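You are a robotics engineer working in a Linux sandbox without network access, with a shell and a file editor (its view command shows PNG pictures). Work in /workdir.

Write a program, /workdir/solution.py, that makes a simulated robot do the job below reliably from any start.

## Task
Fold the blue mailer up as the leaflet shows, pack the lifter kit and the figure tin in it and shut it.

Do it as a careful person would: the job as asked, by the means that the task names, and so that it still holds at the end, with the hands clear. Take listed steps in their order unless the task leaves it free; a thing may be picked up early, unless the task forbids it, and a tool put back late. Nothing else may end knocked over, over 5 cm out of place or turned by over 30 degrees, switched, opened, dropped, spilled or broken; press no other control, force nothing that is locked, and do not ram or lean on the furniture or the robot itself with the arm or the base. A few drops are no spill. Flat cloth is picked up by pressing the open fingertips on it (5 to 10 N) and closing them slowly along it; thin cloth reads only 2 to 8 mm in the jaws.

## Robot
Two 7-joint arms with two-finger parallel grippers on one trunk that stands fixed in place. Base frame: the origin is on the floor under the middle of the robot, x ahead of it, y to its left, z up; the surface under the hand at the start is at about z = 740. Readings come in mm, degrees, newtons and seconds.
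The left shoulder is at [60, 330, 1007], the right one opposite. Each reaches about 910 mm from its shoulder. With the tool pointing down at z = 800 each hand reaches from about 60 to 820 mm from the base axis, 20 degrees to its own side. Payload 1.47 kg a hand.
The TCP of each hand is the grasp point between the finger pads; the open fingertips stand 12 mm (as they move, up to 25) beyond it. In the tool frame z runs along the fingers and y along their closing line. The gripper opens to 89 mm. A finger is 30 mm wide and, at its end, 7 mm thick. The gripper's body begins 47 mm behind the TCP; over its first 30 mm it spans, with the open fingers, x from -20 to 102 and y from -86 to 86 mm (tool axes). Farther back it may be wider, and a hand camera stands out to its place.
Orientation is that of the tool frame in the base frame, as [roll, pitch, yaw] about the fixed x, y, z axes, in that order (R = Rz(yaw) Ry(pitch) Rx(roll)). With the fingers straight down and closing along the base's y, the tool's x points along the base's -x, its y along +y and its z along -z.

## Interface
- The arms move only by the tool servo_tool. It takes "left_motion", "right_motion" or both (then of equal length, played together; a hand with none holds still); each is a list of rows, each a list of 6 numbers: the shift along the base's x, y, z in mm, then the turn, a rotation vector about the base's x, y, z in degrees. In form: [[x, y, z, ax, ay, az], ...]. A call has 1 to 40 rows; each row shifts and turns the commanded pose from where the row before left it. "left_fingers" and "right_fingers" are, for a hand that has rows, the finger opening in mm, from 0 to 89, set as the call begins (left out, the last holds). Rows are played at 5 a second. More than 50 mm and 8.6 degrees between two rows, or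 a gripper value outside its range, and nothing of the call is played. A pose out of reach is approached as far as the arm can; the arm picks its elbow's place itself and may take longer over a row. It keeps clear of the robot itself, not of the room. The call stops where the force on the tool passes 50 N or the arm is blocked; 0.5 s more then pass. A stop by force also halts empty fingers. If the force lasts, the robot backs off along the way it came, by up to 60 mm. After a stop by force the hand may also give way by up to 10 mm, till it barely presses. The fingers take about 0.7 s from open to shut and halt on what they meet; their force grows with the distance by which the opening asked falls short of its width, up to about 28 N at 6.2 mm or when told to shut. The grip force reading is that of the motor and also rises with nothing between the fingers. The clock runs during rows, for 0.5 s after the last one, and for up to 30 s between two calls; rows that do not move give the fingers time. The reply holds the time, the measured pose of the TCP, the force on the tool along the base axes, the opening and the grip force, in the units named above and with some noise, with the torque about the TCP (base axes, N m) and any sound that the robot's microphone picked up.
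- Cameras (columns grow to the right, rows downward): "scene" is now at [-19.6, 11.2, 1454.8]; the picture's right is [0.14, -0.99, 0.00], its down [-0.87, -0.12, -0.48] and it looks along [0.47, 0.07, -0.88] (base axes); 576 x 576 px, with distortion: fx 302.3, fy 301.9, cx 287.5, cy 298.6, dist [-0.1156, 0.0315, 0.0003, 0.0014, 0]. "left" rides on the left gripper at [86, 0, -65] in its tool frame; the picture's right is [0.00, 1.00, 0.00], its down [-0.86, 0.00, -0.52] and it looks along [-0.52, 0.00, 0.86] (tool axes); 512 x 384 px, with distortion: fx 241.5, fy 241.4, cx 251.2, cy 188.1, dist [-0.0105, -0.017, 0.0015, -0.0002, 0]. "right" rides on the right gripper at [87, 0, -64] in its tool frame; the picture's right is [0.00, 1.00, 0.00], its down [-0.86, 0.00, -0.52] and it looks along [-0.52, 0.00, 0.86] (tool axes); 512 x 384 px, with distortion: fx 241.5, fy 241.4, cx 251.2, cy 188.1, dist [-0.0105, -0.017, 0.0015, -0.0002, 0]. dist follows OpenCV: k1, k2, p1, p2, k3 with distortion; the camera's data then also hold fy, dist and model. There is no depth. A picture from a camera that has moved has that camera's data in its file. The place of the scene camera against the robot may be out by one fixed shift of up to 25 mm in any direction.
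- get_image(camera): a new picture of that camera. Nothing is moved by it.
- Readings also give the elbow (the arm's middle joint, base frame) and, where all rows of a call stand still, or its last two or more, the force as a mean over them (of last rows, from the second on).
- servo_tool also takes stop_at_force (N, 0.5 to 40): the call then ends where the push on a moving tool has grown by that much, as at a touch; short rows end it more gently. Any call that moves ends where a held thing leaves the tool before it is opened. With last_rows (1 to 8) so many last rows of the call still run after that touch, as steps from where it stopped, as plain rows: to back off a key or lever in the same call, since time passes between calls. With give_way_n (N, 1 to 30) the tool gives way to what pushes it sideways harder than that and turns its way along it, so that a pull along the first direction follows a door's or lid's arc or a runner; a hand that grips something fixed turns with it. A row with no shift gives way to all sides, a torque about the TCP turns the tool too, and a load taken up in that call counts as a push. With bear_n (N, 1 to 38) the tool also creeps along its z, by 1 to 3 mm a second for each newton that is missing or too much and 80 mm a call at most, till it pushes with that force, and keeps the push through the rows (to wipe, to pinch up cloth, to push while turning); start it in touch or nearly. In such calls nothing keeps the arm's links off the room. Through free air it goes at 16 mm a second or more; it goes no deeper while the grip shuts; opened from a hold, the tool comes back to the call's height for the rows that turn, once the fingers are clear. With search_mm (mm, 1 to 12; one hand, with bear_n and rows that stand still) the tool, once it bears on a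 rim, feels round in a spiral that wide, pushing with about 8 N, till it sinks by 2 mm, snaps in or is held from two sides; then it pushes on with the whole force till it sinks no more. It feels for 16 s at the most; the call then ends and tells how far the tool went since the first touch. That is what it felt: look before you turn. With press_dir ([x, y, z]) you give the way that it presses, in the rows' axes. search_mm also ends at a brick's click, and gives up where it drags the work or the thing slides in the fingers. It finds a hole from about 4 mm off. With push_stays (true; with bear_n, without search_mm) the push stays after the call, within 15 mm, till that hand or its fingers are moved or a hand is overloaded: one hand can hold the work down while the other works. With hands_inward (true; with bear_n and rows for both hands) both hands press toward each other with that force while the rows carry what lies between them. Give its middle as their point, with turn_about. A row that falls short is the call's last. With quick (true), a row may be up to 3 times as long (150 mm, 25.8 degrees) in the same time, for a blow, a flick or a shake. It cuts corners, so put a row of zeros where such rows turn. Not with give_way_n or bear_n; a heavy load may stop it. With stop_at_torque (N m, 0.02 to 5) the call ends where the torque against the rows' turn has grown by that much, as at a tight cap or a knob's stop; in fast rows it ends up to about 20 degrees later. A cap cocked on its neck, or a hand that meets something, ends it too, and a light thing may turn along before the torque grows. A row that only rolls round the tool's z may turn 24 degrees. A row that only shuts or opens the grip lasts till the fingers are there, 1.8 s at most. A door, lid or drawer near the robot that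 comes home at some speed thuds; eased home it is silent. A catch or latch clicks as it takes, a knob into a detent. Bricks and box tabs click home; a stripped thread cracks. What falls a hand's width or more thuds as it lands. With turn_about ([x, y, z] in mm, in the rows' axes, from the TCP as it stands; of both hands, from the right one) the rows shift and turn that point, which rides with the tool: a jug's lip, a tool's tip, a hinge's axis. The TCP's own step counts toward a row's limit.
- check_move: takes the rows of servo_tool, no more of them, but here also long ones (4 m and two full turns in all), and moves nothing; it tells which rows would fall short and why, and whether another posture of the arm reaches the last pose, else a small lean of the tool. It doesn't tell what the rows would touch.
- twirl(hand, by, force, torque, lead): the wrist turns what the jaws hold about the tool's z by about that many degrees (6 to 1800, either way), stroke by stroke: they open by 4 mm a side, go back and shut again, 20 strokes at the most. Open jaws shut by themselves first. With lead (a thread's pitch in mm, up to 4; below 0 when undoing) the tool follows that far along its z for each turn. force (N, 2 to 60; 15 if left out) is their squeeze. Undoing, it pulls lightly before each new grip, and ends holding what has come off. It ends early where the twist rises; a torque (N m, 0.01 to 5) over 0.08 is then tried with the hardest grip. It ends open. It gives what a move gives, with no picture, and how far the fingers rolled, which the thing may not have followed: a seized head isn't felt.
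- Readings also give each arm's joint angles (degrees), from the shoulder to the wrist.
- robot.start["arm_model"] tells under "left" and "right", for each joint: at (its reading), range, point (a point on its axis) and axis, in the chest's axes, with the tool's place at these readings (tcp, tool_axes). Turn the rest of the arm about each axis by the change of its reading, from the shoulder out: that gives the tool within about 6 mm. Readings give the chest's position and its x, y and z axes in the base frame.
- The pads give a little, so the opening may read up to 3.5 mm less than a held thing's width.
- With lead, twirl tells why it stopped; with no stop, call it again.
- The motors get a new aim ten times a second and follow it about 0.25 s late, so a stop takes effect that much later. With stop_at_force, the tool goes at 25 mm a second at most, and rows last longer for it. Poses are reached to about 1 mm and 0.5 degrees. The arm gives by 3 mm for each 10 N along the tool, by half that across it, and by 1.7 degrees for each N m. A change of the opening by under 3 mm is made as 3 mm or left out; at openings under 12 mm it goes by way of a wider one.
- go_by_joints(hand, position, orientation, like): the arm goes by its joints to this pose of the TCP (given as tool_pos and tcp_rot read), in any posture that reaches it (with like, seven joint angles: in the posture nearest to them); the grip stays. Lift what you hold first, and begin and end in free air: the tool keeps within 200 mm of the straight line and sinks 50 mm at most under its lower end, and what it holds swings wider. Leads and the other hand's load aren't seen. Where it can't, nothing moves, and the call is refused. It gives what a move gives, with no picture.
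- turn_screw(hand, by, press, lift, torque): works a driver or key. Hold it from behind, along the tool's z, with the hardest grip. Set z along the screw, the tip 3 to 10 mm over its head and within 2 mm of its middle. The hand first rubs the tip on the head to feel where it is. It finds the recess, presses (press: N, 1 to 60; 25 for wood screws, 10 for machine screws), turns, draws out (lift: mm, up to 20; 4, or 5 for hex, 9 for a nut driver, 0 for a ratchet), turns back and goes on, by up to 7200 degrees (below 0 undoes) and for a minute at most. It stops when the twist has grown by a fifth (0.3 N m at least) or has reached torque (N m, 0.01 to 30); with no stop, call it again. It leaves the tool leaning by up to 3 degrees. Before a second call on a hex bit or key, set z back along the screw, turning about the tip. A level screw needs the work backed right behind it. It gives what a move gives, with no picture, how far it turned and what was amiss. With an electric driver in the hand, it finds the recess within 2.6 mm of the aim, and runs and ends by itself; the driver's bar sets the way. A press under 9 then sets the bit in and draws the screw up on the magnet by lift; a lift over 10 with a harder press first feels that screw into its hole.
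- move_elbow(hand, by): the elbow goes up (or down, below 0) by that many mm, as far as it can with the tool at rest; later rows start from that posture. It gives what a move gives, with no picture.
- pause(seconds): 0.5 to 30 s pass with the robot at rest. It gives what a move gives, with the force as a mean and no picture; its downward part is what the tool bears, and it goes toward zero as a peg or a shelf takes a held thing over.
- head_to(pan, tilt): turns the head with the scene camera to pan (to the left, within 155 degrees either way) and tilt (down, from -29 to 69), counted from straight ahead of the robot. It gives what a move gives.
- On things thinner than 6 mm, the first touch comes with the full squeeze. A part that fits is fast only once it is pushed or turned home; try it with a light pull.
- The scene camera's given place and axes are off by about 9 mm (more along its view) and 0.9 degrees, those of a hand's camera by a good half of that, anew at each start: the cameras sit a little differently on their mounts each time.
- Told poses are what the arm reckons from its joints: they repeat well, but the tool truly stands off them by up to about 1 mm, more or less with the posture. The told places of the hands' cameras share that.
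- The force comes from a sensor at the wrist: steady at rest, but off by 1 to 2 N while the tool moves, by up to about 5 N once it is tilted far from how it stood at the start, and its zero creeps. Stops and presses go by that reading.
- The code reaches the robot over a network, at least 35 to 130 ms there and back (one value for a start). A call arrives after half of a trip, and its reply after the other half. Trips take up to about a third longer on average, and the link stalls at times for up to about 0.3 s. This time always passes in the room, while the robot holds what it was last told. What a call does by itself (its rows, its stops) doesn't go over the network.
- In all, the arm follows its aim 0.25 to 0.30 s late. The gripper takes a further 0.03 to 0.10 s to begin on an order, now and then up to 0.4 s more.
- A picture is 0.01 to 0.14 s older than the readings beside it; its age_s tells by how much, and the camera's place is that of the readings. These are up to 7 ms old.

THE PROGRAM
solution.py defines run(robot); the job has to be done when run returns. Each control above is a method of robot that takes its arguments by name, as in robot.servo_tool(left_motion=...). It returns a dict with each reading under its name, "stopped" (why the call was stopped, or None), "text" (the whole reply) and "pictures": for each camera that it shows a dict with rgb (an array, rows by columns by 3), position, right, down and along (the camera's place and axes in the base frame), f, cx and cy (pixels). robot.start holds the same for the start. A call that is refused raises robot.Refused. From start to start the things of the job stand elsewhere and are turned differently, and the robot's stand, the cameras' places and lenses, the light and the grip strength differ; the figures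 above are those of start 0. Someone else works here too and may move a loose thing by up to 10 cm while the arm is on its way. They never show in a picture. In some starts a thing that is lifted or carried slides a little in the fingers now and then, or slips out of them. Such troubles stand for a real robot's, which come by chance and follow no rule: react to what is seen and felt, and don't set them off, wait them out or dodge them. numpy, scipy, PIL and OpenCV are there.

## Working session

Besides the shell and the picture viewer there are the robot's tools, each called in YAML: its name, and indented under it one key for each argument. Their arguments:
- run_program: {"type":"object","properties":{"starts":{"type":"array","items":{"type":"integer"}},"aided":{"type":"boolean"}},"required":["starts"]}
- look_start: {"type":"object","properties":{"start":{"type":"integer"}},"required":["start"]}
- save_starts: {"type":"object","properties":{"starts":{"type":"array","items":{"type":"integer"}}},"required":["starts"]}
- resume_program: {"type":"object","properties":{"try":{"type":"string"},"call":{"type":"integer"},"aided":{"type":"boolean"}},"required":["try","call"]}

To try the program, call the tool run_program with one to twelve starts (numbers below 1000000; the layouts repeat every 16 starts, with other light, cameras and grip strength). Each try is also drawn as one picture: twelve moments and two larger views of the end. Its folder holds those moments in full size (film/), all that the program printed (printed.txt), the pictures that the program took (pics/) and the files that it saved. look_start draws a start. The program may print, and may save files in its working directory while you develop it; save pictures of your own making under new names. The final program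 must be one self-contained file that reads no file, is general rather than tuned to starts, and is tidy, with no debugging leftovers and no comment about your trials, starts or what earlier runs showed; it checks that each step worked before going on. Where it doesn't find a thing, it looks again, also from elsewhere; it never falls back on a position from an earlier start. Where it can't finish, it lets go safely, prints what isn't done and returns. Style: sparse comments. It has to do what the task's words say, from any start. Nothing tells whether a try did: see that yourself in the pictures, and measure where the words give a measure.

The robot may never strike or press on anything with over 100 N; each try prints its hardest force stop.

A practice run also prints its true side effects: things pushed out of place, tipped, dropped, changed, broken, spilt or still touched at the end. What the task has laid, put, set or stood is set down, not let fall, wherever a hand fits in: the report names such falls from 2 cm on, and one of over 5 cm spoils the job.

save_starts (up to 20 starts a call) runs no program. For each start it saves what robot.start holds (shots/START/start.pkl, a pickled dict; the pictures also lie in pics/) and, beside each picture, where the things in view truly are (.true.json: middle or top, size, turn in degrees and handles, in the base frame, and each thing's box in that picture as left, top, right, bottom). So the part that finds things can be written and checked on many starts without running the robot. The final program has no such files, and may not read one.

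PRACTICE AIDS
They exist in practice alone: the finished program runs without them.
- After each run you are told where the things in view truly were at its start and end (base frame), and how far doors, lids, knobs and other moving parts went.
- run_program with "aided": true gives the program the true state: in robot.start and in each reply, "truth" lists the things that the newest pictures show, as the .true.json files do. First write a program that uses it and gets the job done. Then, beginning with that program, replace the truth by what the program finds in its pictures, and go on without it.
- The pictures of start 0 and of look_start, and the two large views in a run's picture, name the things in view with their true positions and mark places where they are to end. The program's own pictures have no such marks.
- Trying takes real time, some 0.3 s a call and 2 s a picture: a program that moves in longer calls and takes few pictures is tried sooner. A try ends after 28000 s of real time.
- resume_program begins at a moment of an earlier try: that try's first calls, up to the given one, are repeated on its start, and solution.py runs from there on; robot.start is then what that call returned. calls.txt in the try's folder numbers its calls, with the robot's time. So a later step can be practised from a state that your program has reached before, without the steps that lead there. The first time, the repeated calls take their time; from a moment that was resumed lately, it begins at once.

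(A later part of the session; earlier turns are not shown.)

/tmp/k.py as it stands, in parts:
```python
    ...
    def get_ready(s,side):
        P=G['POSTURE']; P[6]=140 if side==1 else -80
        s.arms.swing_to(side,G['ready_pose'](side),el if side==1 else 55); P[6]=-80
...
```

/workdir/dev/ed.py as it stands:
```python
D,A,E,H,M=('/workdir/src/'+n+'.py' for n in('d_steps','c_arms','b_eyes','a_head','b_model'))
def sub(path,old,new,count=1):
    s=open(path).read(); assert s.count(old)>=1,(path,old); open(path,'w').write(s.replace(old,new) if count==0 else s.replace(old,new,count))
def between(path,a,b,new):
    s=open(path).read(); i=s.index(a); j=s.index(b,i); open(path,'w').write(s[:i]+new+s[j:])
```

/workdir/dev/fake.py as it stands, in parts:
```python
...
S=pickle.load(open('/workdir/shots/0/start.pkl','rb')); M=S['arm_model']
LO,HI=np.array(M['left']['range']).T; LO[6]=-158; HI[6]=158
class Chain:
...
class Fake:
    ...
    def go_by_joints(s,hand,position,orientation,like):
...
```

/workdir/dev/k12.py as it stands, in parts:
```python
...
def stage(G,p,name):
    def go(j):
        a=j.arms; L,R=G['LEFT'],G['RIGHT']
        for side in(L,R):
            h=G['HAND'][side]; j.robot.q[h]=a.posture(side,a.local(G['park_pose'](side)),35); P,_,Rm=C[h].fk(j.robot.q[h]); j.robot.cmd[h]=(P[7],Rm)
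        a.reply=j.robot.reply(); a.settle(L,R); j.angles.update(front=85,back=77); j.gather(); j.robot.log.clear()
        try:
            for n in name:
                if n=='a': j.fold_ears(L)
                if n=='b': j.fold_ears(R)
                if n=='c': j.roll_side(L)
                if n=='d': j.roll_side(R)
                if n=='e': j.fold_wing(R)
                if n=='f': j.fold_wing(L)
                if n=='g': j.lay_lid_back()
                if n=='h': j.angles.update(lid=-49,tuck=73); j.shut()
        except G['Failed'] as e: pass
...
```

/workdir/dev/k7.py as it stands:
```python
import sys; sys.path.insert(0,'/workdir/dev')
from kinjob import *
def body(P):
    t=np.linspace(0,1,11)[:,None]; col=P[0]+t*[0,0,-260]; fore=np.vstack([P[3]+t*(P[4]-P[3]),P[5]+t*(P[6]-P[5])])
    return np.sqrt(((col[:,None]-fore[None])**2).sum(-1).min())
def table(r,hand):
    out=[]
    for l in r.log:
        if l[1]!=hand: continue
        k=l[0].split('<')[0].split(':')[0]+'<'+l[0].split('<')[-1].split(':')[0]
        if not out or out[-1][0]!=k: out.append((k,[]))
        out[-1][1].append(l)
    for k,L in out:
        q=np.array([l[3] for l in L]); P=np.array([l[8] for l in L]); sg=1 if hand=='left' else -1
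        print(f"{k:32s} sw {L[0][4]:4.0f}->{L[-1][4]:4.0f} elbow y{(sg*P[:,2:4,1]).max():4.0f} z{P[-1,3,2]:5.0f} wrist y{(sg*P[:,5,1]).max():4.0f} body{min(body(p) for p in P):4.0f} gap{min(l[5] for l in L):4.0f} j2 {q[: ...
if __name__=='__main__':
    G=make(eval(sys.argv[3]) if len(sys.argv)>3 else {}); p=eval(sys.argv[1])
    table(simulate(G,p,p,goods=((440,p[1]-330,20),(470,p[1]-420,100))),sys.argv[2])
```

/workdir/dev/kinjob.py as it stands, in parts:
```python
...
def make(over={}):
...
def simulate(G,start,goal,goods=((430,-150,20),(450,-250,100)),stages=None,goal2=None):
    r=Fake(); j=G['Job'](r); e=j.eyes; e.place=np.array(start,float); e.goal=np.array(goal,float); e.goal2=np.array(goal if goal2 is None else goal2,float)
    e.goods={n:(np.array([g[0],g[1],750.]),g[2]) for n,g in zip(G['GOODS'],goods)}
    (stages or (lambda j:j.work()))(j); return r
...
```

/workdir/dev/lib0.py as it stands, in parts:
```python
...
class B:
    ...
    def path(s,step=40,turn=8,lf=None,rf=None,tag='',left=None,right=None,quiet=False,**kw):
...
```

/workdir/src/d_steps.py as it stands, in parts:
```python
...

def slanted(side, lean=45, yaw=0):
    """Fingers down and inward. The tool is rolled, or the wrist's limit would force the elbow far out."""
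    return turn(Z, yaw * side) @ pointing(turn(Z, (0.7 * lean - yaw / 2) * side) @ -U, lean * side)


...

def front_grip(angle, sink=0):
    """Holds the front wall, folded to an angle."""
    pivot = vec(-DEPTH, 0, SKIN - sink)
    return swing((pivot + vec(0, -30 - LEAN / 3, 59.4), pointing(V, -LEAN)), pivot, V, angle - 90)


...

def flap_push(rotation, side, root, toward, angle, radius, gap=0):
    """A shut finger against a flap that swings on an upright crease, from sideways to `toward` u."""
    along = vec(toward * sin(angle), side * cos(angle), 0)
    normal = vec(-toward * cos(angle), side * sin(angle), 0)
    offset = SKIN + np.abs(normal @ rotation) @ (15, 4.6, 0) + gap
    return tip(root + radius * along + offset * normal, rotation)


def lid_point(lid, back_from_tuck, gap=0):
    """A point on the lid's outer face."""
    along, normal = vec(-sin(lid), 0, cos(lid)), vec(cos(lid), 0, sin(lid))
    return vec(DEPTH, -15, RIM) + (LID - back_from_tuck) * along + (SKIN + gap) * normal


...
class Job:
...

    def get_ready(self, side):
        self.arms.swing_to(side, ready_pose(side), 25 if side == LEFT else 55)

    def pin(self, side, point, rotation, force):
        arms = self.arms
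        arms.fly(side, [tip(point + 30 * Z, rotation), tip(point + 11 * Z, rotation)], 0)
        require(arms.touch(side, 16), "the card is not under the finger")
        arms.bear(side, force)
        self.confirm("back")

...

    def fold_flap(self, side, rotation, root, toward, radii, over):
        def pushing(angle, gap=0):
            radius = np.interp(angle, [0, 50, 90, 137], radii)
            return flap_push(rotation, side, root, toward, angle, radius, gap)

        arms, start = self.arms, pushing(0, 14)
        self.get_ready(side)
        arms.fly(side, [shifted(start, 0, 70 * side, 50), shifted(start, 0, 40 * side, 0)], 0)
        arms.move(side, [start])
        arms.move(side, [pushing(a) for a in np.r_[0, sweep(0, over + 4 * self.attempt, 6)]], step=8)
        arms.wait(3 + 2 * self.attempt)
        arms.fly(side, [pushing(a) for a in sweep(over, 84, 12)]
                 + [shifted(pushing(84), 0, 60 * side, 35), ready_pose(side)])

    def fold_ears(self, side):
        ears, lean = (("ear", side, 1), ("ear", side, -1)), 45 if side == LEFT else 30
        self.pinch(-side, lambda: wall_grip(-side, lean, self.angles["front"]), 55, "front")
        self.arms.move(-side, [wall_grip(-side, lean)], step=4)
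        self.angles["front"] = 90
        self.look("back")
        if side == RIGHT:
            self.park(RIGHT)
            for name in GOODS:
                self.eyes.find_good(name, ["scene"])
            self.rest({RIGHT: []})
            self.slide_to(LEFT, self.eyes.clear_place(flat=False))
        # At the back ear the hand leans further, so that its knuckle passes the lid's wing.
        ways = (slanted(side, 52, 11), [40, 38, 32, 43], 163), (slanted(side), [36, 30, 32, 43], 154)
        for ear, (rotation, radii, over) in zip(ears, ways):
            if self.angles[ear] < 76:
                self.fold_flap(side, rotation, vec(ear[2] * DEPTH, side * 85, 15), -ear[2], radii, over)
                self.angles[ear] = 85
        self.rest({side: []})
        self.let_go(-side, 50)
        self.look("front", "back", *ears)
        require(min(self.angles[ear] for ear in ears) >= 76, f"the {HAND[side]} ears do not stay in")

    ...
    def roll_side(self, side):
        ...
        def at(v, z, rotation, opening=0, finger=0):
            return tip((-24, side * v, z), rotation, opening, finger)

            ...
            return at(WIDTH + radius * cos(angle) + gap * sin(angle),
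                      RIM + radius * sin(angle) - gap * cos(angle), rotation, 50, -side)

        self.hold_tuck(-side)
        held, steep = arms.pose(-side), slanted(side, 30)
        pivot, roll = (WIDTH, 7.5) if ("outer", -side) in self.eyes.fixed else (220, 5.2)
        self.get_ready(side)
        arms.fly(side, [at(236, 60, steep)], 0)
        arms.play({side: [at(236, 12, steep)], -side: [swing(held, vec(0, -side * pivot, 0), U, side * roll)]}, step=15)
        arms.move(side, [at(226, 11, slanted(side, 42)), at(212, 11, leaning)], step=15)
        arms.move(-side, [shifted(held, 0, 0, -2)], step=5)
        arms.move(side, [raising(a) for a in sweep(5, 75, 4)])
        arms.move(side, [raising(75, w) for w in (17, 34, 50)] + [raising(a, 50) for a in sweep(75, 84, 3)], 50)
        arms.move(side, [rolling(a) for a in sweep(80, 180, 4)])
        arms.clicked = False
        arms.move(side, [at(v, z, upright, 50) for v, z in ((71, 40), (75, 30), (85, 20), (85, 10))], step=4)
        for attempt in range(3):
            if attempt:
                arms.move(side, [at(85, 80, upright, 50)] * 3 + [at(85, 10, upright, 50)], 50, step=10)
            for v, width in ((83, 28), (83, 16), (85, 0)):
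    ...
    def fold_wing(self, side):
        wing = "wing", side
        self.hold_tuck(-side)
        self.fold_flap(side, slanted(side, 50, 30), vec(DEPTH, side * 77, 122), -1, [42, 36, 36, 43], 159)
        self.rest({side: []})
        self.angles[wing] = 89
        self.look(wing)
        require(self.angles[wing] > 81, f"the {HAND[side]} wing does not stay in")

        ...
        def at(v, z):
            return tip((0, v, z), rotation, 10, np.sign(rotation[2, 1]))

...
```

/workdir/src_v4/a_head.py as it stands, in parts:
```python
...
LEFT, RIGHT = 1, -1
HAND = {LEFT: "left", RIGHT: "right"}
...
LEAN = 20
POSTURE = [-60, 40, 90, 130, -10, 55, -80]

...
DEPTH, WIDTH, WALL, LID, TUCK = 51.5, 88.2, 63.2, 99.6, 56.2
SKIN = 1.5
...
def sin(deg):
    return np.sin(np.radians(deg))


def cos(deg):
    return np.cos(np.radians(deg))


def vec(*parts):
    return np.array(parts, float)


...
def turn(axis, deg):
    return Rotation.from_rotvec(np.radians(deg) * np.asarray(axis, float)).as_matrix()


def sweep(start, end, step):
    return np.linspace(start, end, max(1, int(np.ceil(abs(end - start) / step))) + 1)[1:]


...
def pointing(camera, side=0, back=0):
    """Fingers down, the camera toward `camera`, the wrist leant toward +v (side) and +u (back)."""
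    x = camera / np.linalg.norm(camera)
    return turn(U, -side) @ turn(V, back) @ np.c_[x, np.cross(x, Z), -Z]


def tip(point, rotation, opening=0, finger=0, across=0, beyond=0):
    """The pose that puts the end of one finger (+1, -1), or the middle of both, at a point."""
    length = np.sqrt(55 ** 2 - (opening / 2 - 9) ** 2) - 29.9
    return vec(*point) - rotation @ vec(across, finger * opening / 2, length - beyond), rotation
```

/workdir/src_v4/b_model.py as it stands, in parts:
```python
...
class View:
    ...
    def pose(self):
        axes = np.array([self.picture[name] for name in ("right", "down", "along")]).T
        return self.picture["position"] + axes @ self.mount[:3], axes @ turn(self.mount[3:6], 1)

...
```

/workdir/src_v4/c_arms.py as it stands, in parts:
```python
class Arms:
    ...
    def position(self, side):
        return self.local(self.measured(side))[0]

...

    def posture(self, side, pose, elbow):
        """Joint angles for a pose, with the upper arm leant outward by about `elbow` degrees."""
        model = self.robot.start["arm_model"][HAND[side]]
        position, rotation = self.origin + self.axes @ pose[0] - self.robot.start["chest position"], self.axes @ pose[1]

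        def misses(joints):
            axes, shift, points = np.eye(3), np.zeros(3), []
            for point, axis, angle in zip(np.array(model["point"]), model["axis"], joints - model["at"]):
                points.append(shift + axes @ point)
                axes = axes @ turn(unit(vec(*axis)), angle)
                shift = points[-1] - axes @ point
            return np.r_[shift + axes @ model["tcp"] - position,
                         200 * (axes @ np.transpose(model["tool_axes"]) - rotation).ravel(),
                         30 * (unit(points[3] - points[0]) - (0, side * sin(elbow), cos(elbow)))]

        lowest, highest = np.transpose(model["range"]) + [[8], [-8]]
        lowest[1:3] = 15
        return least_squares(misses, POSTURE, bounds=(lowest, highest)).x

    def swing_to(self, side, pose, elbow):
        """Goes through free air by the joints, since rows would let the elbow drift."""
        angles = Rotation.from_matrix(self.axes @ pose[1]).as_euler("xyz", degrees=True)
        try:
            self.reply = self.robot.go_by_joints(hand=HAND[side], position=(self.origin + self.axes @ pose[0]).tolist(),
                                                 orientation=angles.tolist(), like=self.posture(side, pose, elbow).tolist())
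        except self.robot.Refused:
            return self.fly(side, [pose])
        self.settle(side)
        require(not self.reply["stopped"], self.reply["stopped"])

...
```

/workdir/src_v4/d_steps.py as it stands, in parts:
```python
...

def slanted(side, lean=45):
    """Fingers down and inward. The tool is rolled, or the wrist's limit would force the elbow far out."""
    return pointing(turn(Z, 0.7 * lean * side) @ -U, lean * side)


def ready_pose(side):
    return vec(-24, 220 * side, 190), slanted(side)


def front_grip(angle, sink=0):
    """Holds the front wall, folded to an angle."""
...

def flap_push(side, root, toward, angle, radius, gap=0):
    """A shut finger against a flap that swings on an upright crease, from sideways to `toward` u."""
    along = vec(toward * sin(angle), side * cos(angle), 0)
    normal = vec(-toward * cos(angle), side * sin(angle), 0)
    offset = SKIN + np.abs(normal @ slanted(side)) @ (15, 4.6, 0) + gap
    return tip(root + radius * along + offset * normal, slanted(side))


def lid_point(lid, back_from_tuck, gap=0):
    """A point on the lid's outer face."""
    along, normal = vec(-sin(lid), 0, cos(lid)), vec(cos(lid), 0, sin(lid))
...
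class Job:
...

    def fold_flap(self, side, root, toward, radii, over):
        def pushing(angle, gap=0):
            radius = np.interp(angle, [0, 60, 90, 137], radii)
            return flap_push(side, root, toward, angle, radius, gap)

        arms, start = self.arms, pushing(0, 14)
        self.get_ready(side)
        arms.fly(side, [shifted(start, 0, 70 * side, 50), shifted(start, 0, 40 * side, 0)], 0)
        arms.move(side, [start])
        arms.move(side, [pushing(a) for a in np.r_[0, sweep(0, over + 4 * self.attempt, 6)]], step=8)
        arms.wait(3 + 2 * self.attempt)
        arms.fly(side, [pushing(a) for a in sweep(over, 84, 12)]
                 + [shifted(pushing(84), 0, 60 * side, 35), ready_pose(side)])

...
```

```bash
cd /workdir; export OMP_NUM_THREADS=1; sed -i "s/LO\[6\]=-158; HI\[6\]=158/LO[::2]=-160; HI[::2]=160; LO[6]=-158; HI[6]=158/" dev/fake.py; python3 - <<'E'
import sys; sys.path.insert(0,'dev')
from ed import *
between(D,"def slanted(","def front_grip",'''def slanted(side, lean=45):
    """Fingers down and inward. The tool is rolled, or the wrist's limit would force the elbow far out."""
    return pointing(turn(Z, 1.15 * lean * side) @ -U, lean * side)


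def ready_pose(side):
    return vec(-24, 220 * side, 190), pointing(-U, 49 * side)


''')
between(D,"def flap_push(","def lid_point",'''def flap_push(side, root, toward, angle, radius, gap=0):
    """A shut finger against a flap that swings on an upright crease, from sideways to `toward` u."""
    along = vec(toward * sin(angle), side * cos(angle), 0)
    normal = vec(-toward * cos(angle), side * sin(angle), 0)
    rotation = ready_pose(side)[1]
    offset = SKIN + np.abs(normal @ rotation) @ (15, 4.6, 0) + gap
    return tip(root + radius * along + offset * normal, rotation)


''')
sub(D,"def fold_flap(self, side, rotation, root,","def fold_flap(self, side, root,")
sub(D,"return flap_push(rotation, side, root,","return flap_push(side, root,")
between(D,"        # At the back ear the hand","                self.angles[ear] = 85",'''        for ear, radii, over in zip(ears, ([40, 38, 32, 43], [36, 30, 32, 43]), (163, 154)):
            if self.angles[ear] < 76:
                self.fold_flap(side, vec(ear[2] * DEPTH, side * 85, 15), -ear[2], radii, over)
''')
sub(D,"slanted(side, 50, 30), ","")
between(D,"    def get_ready(","    def pin(","")
sub(D,'''        arms, start = self.arms, pushing(0, 14)
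        self.get_ready(side)
''','''        arms, start = self.arms, pushing(0, 14)
        arms.swing_to(side, ready_pose(side), *((20, 120) if side == LEFT else (55, -120)))
''')
sub(D,'''        self.get_ready(side)
''','''        arms.swing_to(side, (ready_pose(side)[0], leaning), 25 if side == LEFT else 50)
''')
sub(D,"at(236, 12, steep)]","at(236, 13, steep)]")
sub(D,"[at(226, 11, slanted(side, 42)), at(212, 11, leaning)]","[at(226, 13, slanted(side, 42)), at(212, 13, leaning)]")
sub(D,"for a in sweep(5, 75, 4)])","for a in sweep(6, 75, 4)])")
sub(A,"def posture(self, side, pose, elbow):","def posture(self, side, pose, elbow, wrist):")
sub(A,"by about `elbow` degrees.",'by about `elbow` and the last joint near `wrist`.')
sub(A,"return least_squares(misses, POSTURE, bounds","return least_squares(misses, [*POSTURE, wrist], bounds")
sub(A,"def swing_to(self, side, pose, elbow):","def swing_to(self, side, pose, elbow, wrist=-80):")
sub(A,'''        try:
            self.reply = self.robot.go_by_joints(hand=HAND[side], position=(self.origin + self.axes @ pose[0]).tolist(),
                                                 orientation=angles.tolist(), like=self.posture(side, pose, elbow).tolist())''','''        position, like = self.origin + self.axes @ pose[0], self.posture(side, pose, elbow, wrist)
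        try:
            self.reply = self.robot.go_by_joints(hand=HAND[side], position=position.tolist(),
                                                 orientation=angles.tolist(), like=like.tolist())''')
sub(H,"POSTURE = [-60, 40, 90, 130, -10, 55, -80]","POSTURE = [-60, 40, 90, 130, -10, 55]")
sub('/workdir/dev/k12.py',"(side)),35)","(side)),35,-80)")
E
python3 dev/k12.py a,b,c,d,e,f,g,h "[(x,y,2) for x,y in((390,130),(410,130),(440,130),(370,190),(390,200),(420,200),(420,230),(450,200),(420,70))]"
cat > dev/k13.py <<'E'
import sys; sys.path.insert(0,'/workdir/dev')
from k12 import *
G=make(); p=eval(sys.argv[1])
r=simulate(G,p,p,goods=((440,p[1]-330,20),(470,p[1]-420,100)))
L=[l for l in r.log if l[1]==sys.argv[2]]; mj=0
for l,m in zip(L,L[1:]):
    mj=max(mj,l[6])
    if l[0]!=m[0]:
        if any(k in l[0] for k in sys.argv[3:]): print('   ',l[0],l[3],l[7],'body',round(body(l[8])),'jump',round(mj))
        mj=0
for w,h,d in r.dev:
    if np.linalg.norm(d)>40 and h==sys.argv[2] and any(k in w for k in sys.argv[3:]): print('    DEV',h,w,d)
E
python3 dev/k13.py "(410,130,2)" left fold_flap fold_wing
```

```text
(390, 130, 2) | a e468 L194 R208 | b e468 L151 R171 | c e553 L183 R253 | d e457 L264 R211 | e e457 L265 R216 | f e468 L233 R253 | g e468 L191 R221 | h e468 L246 R221 
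(410, 130, 2) | a e478 L209 R221 | b e478 L167 R187 | c e557 L198 R262 | d e463 L273 R225 | e e463 L273 R229 | f e478 L245 R262 | g e478 L205 R233 | h e493 L245 R233 
(440, 130, 2) | a e525 L212 R238 | b e489 L192 R208 | c e560 L218 R275  SHORT| d e470 L285 R242 | e e470 L285 R247 | f e489 L258 R275 | g e489 L226 R250 | h e505 L259 R250 
(370, 190, 2) | a e453 L204 R217 | b e453 L133 R174 | c e562 L181 R254 | d e443 L256 R213 | e e443 L256 R214 | f e453 L229 R254 | g e453 L159 R220 | h e488 L238 R220 
(390, 200, 2) | a e545 L206 R232 | b e464 L152 R192 | c e570 L197 R265 | d e467 L265 R229 | e e452 L265 R229 | f e484 L241 R265 | g e464 L175 R234 | h e499 L251 R234 
(420, 200, 2) | a e549 L221 R247 | b e479 L177 R210 | c e576 L217 R276 | d e464 L277 R246 | e e464 L278 R246 | f e506 L256 R276 | g e479 L199 R250 | h e510 L264 R250 
(420, 230, 2) | a e558 L233 R256 | b e481 L182 R222 | c e584 L218 R281 | d e466 L279 R253 | e e466 L279 R253 | f e518 L262 R281 | g e481 L196 R256 | h e514 L272 R256 j4=45
(450, 200, 2) | a e551 L237 R261 | b e492 L202 R229 | c e580 L235 R286 | d e476 L288 R261 | e e476 L288 R261 | f e517 L269 R286 | g e492 L221 R264 | h e516 L276 R264 j4=40
(420, 70, 2) | a e490 L200 R209 | b e490 L186 R192 | c e543 L197 R262 | d e471 L273 R217 | e e471 L273 R234 | f e490 L245 R262 | g e490 L228 R237 | h e490 L254 R237 
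    fold_flap:305<fold_ears:327 [-149.   21.  120.  143.   28.   71.  143.] [  16.  410. 1290.] body 258 jump 0
    fold_flap:306<fold_ears:327 [-151.  -39.  128.  124.   75.   85.  111.] [ 264.  266. 1214.] body 292 jump 23
    fold_flap:307<fold_ears:327 [-146.  -37.  129.  127.   78.   81.  114.] [ 250.  252. 1222.] body 289 jump 3
    fold_flap:308<fold_ears:327 [-132.  -26.  129.  141.   83.   70.  114.] [ 195.  241. 1257.] body 262 jump 1
    fold_flap:310<fold_ears:327 [-144.   24.  116.  143.   25.   70.  146.] [   8.  426. 1284.] body 258 jump 18
    fold_flap:305<fold_ears:327 [-149.   21.  120.  143.   28.   71.  143.] [  16.  410. 1290.] body 258 jump 0
    fold_flap:306<fold_ears:327 [-138.  -18.  113.  155.   65.   71.  101.] [ 174.  293. 1279.] body 221 jump 18
    fold_flap:307<fold_ears:327 [-131.  -12.  114.  158.   69.   65.  105.] [ 151.  297. 1289.] body 209 jump 8
    fold_flap:308<fold_ears:327 [-128.  -20.  125.  149.   82.   66.  111.] [ 172.  255. 1273.] body 240 jump 2
    fold_flap:310<fold_ears:327 [-145.   24.  116.  143.   26.   70.  146.] [   9.  423. 1285.] body 258 jump 19
    fold_flap:305<fold_wing:409 [-149.   21.  120.  143.   28.   71.  143.] [  16.  410. 1290.] body 258 jump 0
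    fold_flap:306<fold_wing:409 [-141.  -22.  117.  126.   63.   84.  125.] [ 191.  284. 1270.] body 290 jump 15
    fold_flap:307<fold_wing:409 [-135.  -18.  117.  129.   65.   79.  128.] [ 174.  281. 1277.] body 286 jump 3
    fold_flap:308<fold_wing:409 [-120.    7.  119.  146.   58.   54.  139.] [  96.  360. 1301.] body 251 jump 2
    fold_flap:310<fold_wing:409 [-144.   24.  116.  143.   25.   70.  146.] [   8.  425. 1284.] body 258 jump 7
    rest:106<fold_wing:410 [-144.   24.  116.  143.   25.   70.  146.] [   8.  425. 1284.] body 258 jump 0
    rest:108<fold_wing:410 [-135.   37.  113.  137.   20.   75. -110.] [ -18.  478. 1253.] body 272 jump 0
    rest:109<fold_wing:410 [-135.   37.  113.  137.   20.   75. -110.] [ -18.  478. 1253.] body 272 jump 0
```

```bash
cd /workdir; ls; ls src dev; wc -l src/*; cat build.sh
```

```text
build.sh
dev
pics
runs
shots
solution.py
src
src_v1
src_v2
src_v3
src_v4
start0
dev:
cam.py
col.py
e1.py
e10.py
e11.py
e12.py
e13.py
e14.py
e15.py
e16.py
e17.py
e18.py
e19.py
e2.py
e3.py
e4.py
e5.py
e6.py
e7.py
e8.py
e9.py
ed.py
fake.py
ik.py
k1.py
k10.py
k11.py
k12.py
k13.py
k2.py
k3.py
k4.py
k5.py
k6.py
k7.py
k8.py
k9.py
kin.py
kinjob.py
lib0.py
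lib1.py
lib2.py
lib3.py
mkexp.py
mont.py
p.py
show.sh
sw.py
v1.py
v2.py
v3.py
v4.py
v5.py
v6.py
vis.py
wc2.py
wingclear.py
x1.py
x2.py
x3.py

src:
a_head.py
b_eyes.py
b_model.py
c_arms.py
d_steps.py
z_dev.py
  111 src/a_head.py
  237 src/b_eyes.py
  150 src/b_model.py
  132 src/c_arms.py
  590 src/d_steps.py
   79 src/z_dev.py
 1299 total
#!/bin/sh
# usage: build.sh [dev] [experiment file]
cd /workdir; cat src/a_head.py src/b_model.py src/b_eyes.py src/c_arms.py src/d_steps.py ${1:+src/z_dev.py} $2 > solution.py; python3 -c "import ast;ast.parse(open('solution.py').read())"
```

```bash
cd /workdir; cat src/a_head.py src/b_model.py
```

```text
"""Folds the blue mailer, packs the lifter kit and the figure tin in it and shuts it.

Poses are (position, rotation) pairs in the mailer's frame: the origin lies on the table under
the middle of its floor, u runs toward the lid, v to the left, z up. A side is +1 (left) or -1.
"""
from collections import namedtuple

import cv2
import numpy as np
from scipy.optimize import least_squares
from scipy.spatial.transform import Rotation

U, V, Z = np.eye(3)
LEFT, RIGHT = 1, -1
HAND = {LEFT: "left", RIGHT: "right"}
TABLE = 740.0
SHOULDER, WRIST = np.array([60, 330, 1007.0]), 247
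LEAN = 20
POSTURE = [-60, 40, 90, 130, -10, 55]

# The mailer, mm: half the floor, then wall, lid and tuck flap from crease to crease.
DEPTH, WIDTH, WALL, LID, TUCK = 51.5, 88.2, 63.2, 99.6, 56.2
SKIN = 1.5
RIM = SKIN + WALL
GOODS = {"lifter kit": (100, 52, 19), "figure tin": (70, 44, 17)}

# The table from above, in cells of 4 mm.
CELL, CORNER = 4, np.array([60, -640, 0])
GRID = CORNER + CELL * np.moveaxis(np.mgrid[:230, :330, :1], 0, -1)[:, :, 0]

Match = namedtuple("Match", "points gain panel offset merit against")


class Failed(Exception):
    pass


def require(condition, trouble):
    if not condition:
        raise Failed(trouble)


def sin(deg):
    return np.sin(np.radians(deg))


def cos(deg):
    return np.cos(np.radians(deg))


def vec(*parts):
    return np.array(parts, float)


def dot(a, b):
    return (a * b).sum(-1)


def unit(vectors):
    return vectors / (np.linalg.norm(vectors, axis=-1, keepdims=True) + 1e-9)


def sample(image, pixels):
    if not pixels.size:
        return np.zeros(pixels.shape[:2] + image.shape[2:])
    return cv2.remap(image, np.float32(pixels), None, cv2.INTER_LINEAR)


def depth_map(mask):
    """How far each cell lies inside the mask, in mm; below 0 outside."""
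    return CELL * (cv2.distanceTransform(mask, cv2.DIST_L2, 5) - cv2.distanceTransform(1 - mask, cv2.DIST_L2, 5))


def read_map(depths, points):
    cells = np.clip(np.round((points - CORNER[:2]) / CELL).astype(int), 0, np.subtract(depths.shape, 1))
    return depths[cells[..., 0], cells[..., 1]]


def turn(axis, deg):
    return Rotation.from_rotvec(np.radians(deg) * np.asarray(axis, float)).as_matrix()


def sweep(start, end, step):
    return np.linspace(start, end, max(1, int(np.ceil(abs(end - start) / step))) + 1)[1:]


def swing(pose, pivot, axis, deg):
    rotation = turn(axis, deg)
    return pivot + rotation @ (pose[0] - pivot), rotation @ pose[1]


def shifted(pose, *by):
    return pose[0] + vec(*by), pose[1]


def backed(pose, by):
    return pose[0] - by * pose[1][:, 2], pose[1]


def pointing(camera, side=0, back=0):
    """Fingers down, the camera toward `camera`, the wrist leant toward +v (side) and +u (back)."""
    x = camera / np.linalg.norm(camera)
    return turn(U, -side) @ turn(V, back) @ np.c_[x, np.cross(x, Z), -Z]


def tip(point, rotation, opening=0, finger=0, across=0, beyond=0):
    """The pose that puts the end of one finger (+1, -1), or the middle of both, at a point."""
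    length = np.sqrt(55 ** 2 - (opening / 2 - 9) ** 2) - 29.9
    return vec(*point) - rotation @ vec(across, finger * opening / 2, length - beyond), rotation


def cut_out():
    """Per hinge: the panel it hangs on, the way outward and the flat outline, beginning at the crease."""
    def mirrored(*half):
        return [(half[0][0], -half[0][1]), *half, *[(u, -v) for u, v in half[:0:-1]]]

    def strip(side, *half):
        return [(u, side * v) for v, u in mirrored(*half)]

    fold, end = DEPTH + WALL, DEPTH + WALL + LID
    notch = [(-fold + 11 * cos(a), 11 * sin(a)) for a in (90, 55, 20)]
    corner = [(end + TUCK - 18 + 18 * sin(a), 54 + 18 * cos(a)) for a in (0, 30, 60, 90)]
    panels = {"floor": (None, -U, mirrored((DEPTH, WIDTH), (-DEPTH, WIDTH))),
              "front": ("floor", -U, mirrored((-DEPTH, 85), (-fold, 85), *notch)),
              "back": (None, U, mirrored((DEPTH, 85), (fold, 85))),
              "lid": ("back", U, mirrored((fold, 77), (end, 77))),
              "tuck": ("lid", U, mirrored((end, 72), *corner))}
    ear = (111, 85), (54, 85), (54, 132.5), (96, 132.5), (111, 108)
    wing = (207, 77), (116, 77), (116, 82), (121, 102), (136, 121), (158, 132), (187, 132)
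    for side in HAND:
        out = side * V
        panels["ear", side, -1] = "front", out, [(-u, side * v) for u, v in ear]
        panels["ear", side, 1] = "back", out, [(u, side * v) for u, v in ear]
        panels["wing", side] = "lid", out, [(u, side * v) for u, v in wing]
        panels["outer", side] = "floor", out, strip(side, (WIDTH, 53), (151.6, 53))
        panels["top", side] = ("outer", side), out, strip(side, (151.6, 53), (158.2, 53))
        panels["inner", side] = ("top", side), out, strip(side, (158.2, 49), (219.5, 46))
    return panels


class Card:
    """The mailer as hinged panels, with points along their edges."""

    def __init__(self):
        panels = cut_out()
        self.names = list(panels)
        self.parents = [self.names.index(parent) if parent else -1 for parent, _, _ in panels.values()]
        self.axes = np.array([np.cross(out, Z) for _, out, _ in panels.values()])
        self.outlines = [np.c_[outline, np.full(len(outline), SKIN)] for _, _, outline in panels.values()]
        self.pivots = np.array([outline[0] for outline in self.outlines])
        self.carries = np.eye(len(panels) + 1)
        self.chart = np.full((1200, 1200), -1, np.int8)
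        edges = []
        for k, outline in enumerate(self.outlines):
            self.carries[k] += self.carries[self.parents[k]] * (self.parents[k] >= 0)
            cv2.fillPoly(self.chart, [np.int32(np.round(outline[:, 1::-1] * 2 + 600))], k)
            way = np.sign(cv2.contourArea(np.float32(outline[:, :2]), True))
            for a, b in zip(outline, np.roll(outline, -1, 0)):
                length = np.linalg.norm(b - a)
                count = max(1, round(length / 6))
                edges += [(k, *(a + (b - a) * (i + 0.5) / count), *(way * (b - a) / length)) for i in range(count)]
        edges = np.array(edges)
        self.panel, self.points, self.tangents = edges[:, 0].astype(int), edges[:, 1:4], edges[:, 4:]
        self.cut = self.panel_at(self.points + 0.8 * np.cross(self.tangents, Z)) < 0

    def panel_at(self, points):
        cell = np.clip(points[..., :2] * 2 + 600.5, 0, 1199).astype(int)
        return self.chart[cell[..., 0], cell[..., 1]]

    def fold(self, state):
        """The rotation and shift of each panel, for a state of x, y, yaw and the hinge angles."""
        turns = Rotation.from_rotvec(self.axes * state[3:, None], degrees=True).as_matrix()
        rotations, shifts = np.empty((len(turns) + 1, 3, 3)), np.empty((len(turns) + 1, 3))
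        rotations[-1], shifts[-1] = turn(Z, state[2]), (*state[:2], TABLE)
        for k, (parent, pivot) in enumerate(zip(self.parents, self.pivots)):
            rotations[k] = rotations[parent] @ turns[k]
            shifts[k] = shifts[parent] + (rotations[parent] - rotations[k]) @ pivot
        return rotations[:-1], shifts[:-1]

    def nearest(self, folded, eye, points):
        """Where the rays from the eye first meet card, with the points at 1."""
        rotations, shifts = folded
        start, rays = (eye - shifts)[:, None] @ rotations, (points - eye) @ rotations
        share = (SKIN - start[..., 2]) / (rays[..., 2] + 1e-9)
        hit = self.panel_at(start + share[..., None] * rays) == np.arange(len(shifts))[:, None]
        return np.where(hit & (share > 0), share, np.inf).min(0)

    def edges(self, folded, eye, margin):
        """The points where blue ends as seen from the eye: place, tangent, way out, panel and whether on the outline."""
        rotations, shifts = (part[self.panel] for part in folded)
        points = np.einsum("nij,nj->ni", rotations, self.points) + shifts
        tangents, normals = np.einsum("nij,nj->ni", rotations, self.tangents), rotations[:, :, 2]
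        sight = unit(eye - points)
        facing = np.sign(dot(normals, sight))[:, None]
        out = unit(np.cross(tangents, sight)) * facing
        points += SKIN * np.where(self.cut[:, None], normals * facing, out)
        tan = self.cut & (dot(np.cross(tangents, normals), sight) > 0.13 * margin)
        outline = np.isinf(self.nearest(folded, eye, points + margin * self.cut[:, None] * out))
        keep = np.flatnonzero((tan | outline) & (np.abs(dot(tangents, sight)) < 0.95))
        keep = keep[self.nearest(folded, eye, points[keep]) > 0.997]
        keep = keep[np.isfinite(self.nearest(folded, eye, points[keep] - margin * out[keep]))]
        return points[keep], tangents[keep], out[keep], self.panel[keep], outline[keep]


class View:
    """A picture. `mount` corrects its camera: a shift and a turn in its own axes, and how far edges bleed."""

    def __init__(self, camera, picture, mount, tint):
        self.camera, self.picture, self.mount = camera, picture, mount
        self.rgb = cv2.GaussianBlur(np.float32(picture["rgb"]), (0, 0), 0.7)
        red, green, blue = np.moveaxis(self.rgb, 2, 0)
        self.tint = (red + green + 4) / (2 * blue + 4)
        self.layers = np.dstack([(red + green) / 2 - tint * blue, self.tint < tint + 0.18, red > 1.35 * blue + 10])
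        self.layers = np.float32(self.layers)

    def pose(self):
        axes = np.array([self.picture[name] for name in ("right", "down", "along")]).T
        return self.picture["position"] + axes @ self.mount[:3], axes @ turn(self.mount[3:6], 1)

    def project(self, points):
        eye, axes = self.pose()
        x, y, z = np.moveaxis((points - eye) @ axes, -1, 0)
        x, y = np.clip([x, y] / np.maximum(z, 1), -1.6, 1.6)
        k1, k2, p1, p2, k3 = self.picture["dist"]
        square = x * x + y * y
        gain = 1 + square * (k1 + square * (k2 + square * k3)) + 2 * (p1 * y + p2 * x)
        return np.stack([self.picture["f"] * (x * gain + p2 * square) + self.picture["cx"],
                         self.picture["fy"] * (y * gain + p1 * square) + self.picture["cy"]], -1)

    def rays(self, pixels):
        picture = self.picture
        lens = np.array([[picture["f"], 0, picture["cx"]], [0, picture["fy"], picture["cy"]], [0, 0, 1]])
        flat = cv2.undistortPoints(pixels[:, None], lens, vec(*picture["dist"]))[:, 0]
        return np.c_[flat, np.ones(len(flat))] @ self.pose()[1].T

    def from_above(self, image):
        return sample(image, self.project(GRID + TABLE * Z))

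    def match(self, card, folded, reach):
        """Seeks each edge of the model within `reach` pixels; a point is against the model if its colours are wrong."""
        eye = self.pose()[0]
        margin = 2.2 * np.linalg.norm(eye - folded[1][0]) / self.picture["f"]
        points, tangents, out, panel, outline = card.edges(folded, eye, margin)
        pixels = self.project(points)
        across = unit(self.project(points + tangents) - pixels) @ [[0, 1], [-1, 0]]
        gain = dot(self.project(points + out) - pixels, across)
        across *= np.sign(gain)[:, None]
        steps = np.arange(-reach - 2.5, reach + 2.6, 0.5)
        line = pixels[:, None] + steps[:, None] * across[:, None]
        pale, blue, wood = np.moveaxis(sample(self.layers, line), -1, 0)
        rise = pale[:, 6:-2] - pale[:, 2:-6]
        middle, before, after = rise[:, 1:-1], rise[:, :-2], rise[:, 2:]
        peak = (middle >= before) & (middle > after) & (middle > 7) & (blue[:, :-10] > 0.5)
        offsets = steps[5:-5] + 0.25 * (after - before) / np.maximum(2 * middle - before - after, 1e-6) - self.mount[6]
        merit = peak * np.minimum(middle / 25, 1) / (1 + (2 * offsets / reach) ** 2)
        best = np.arange(len(points)), merit.argmax(1)
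        centre = len(steps) // 2
        against = (wood[:, centre - 5] > 0.5) | outline & (blue[:, centre + 5] > 0.5)
        return Match(points, out * np.abs(gain)[:, None], panel, offsets[best] * peak[best], merit[best], against)
```

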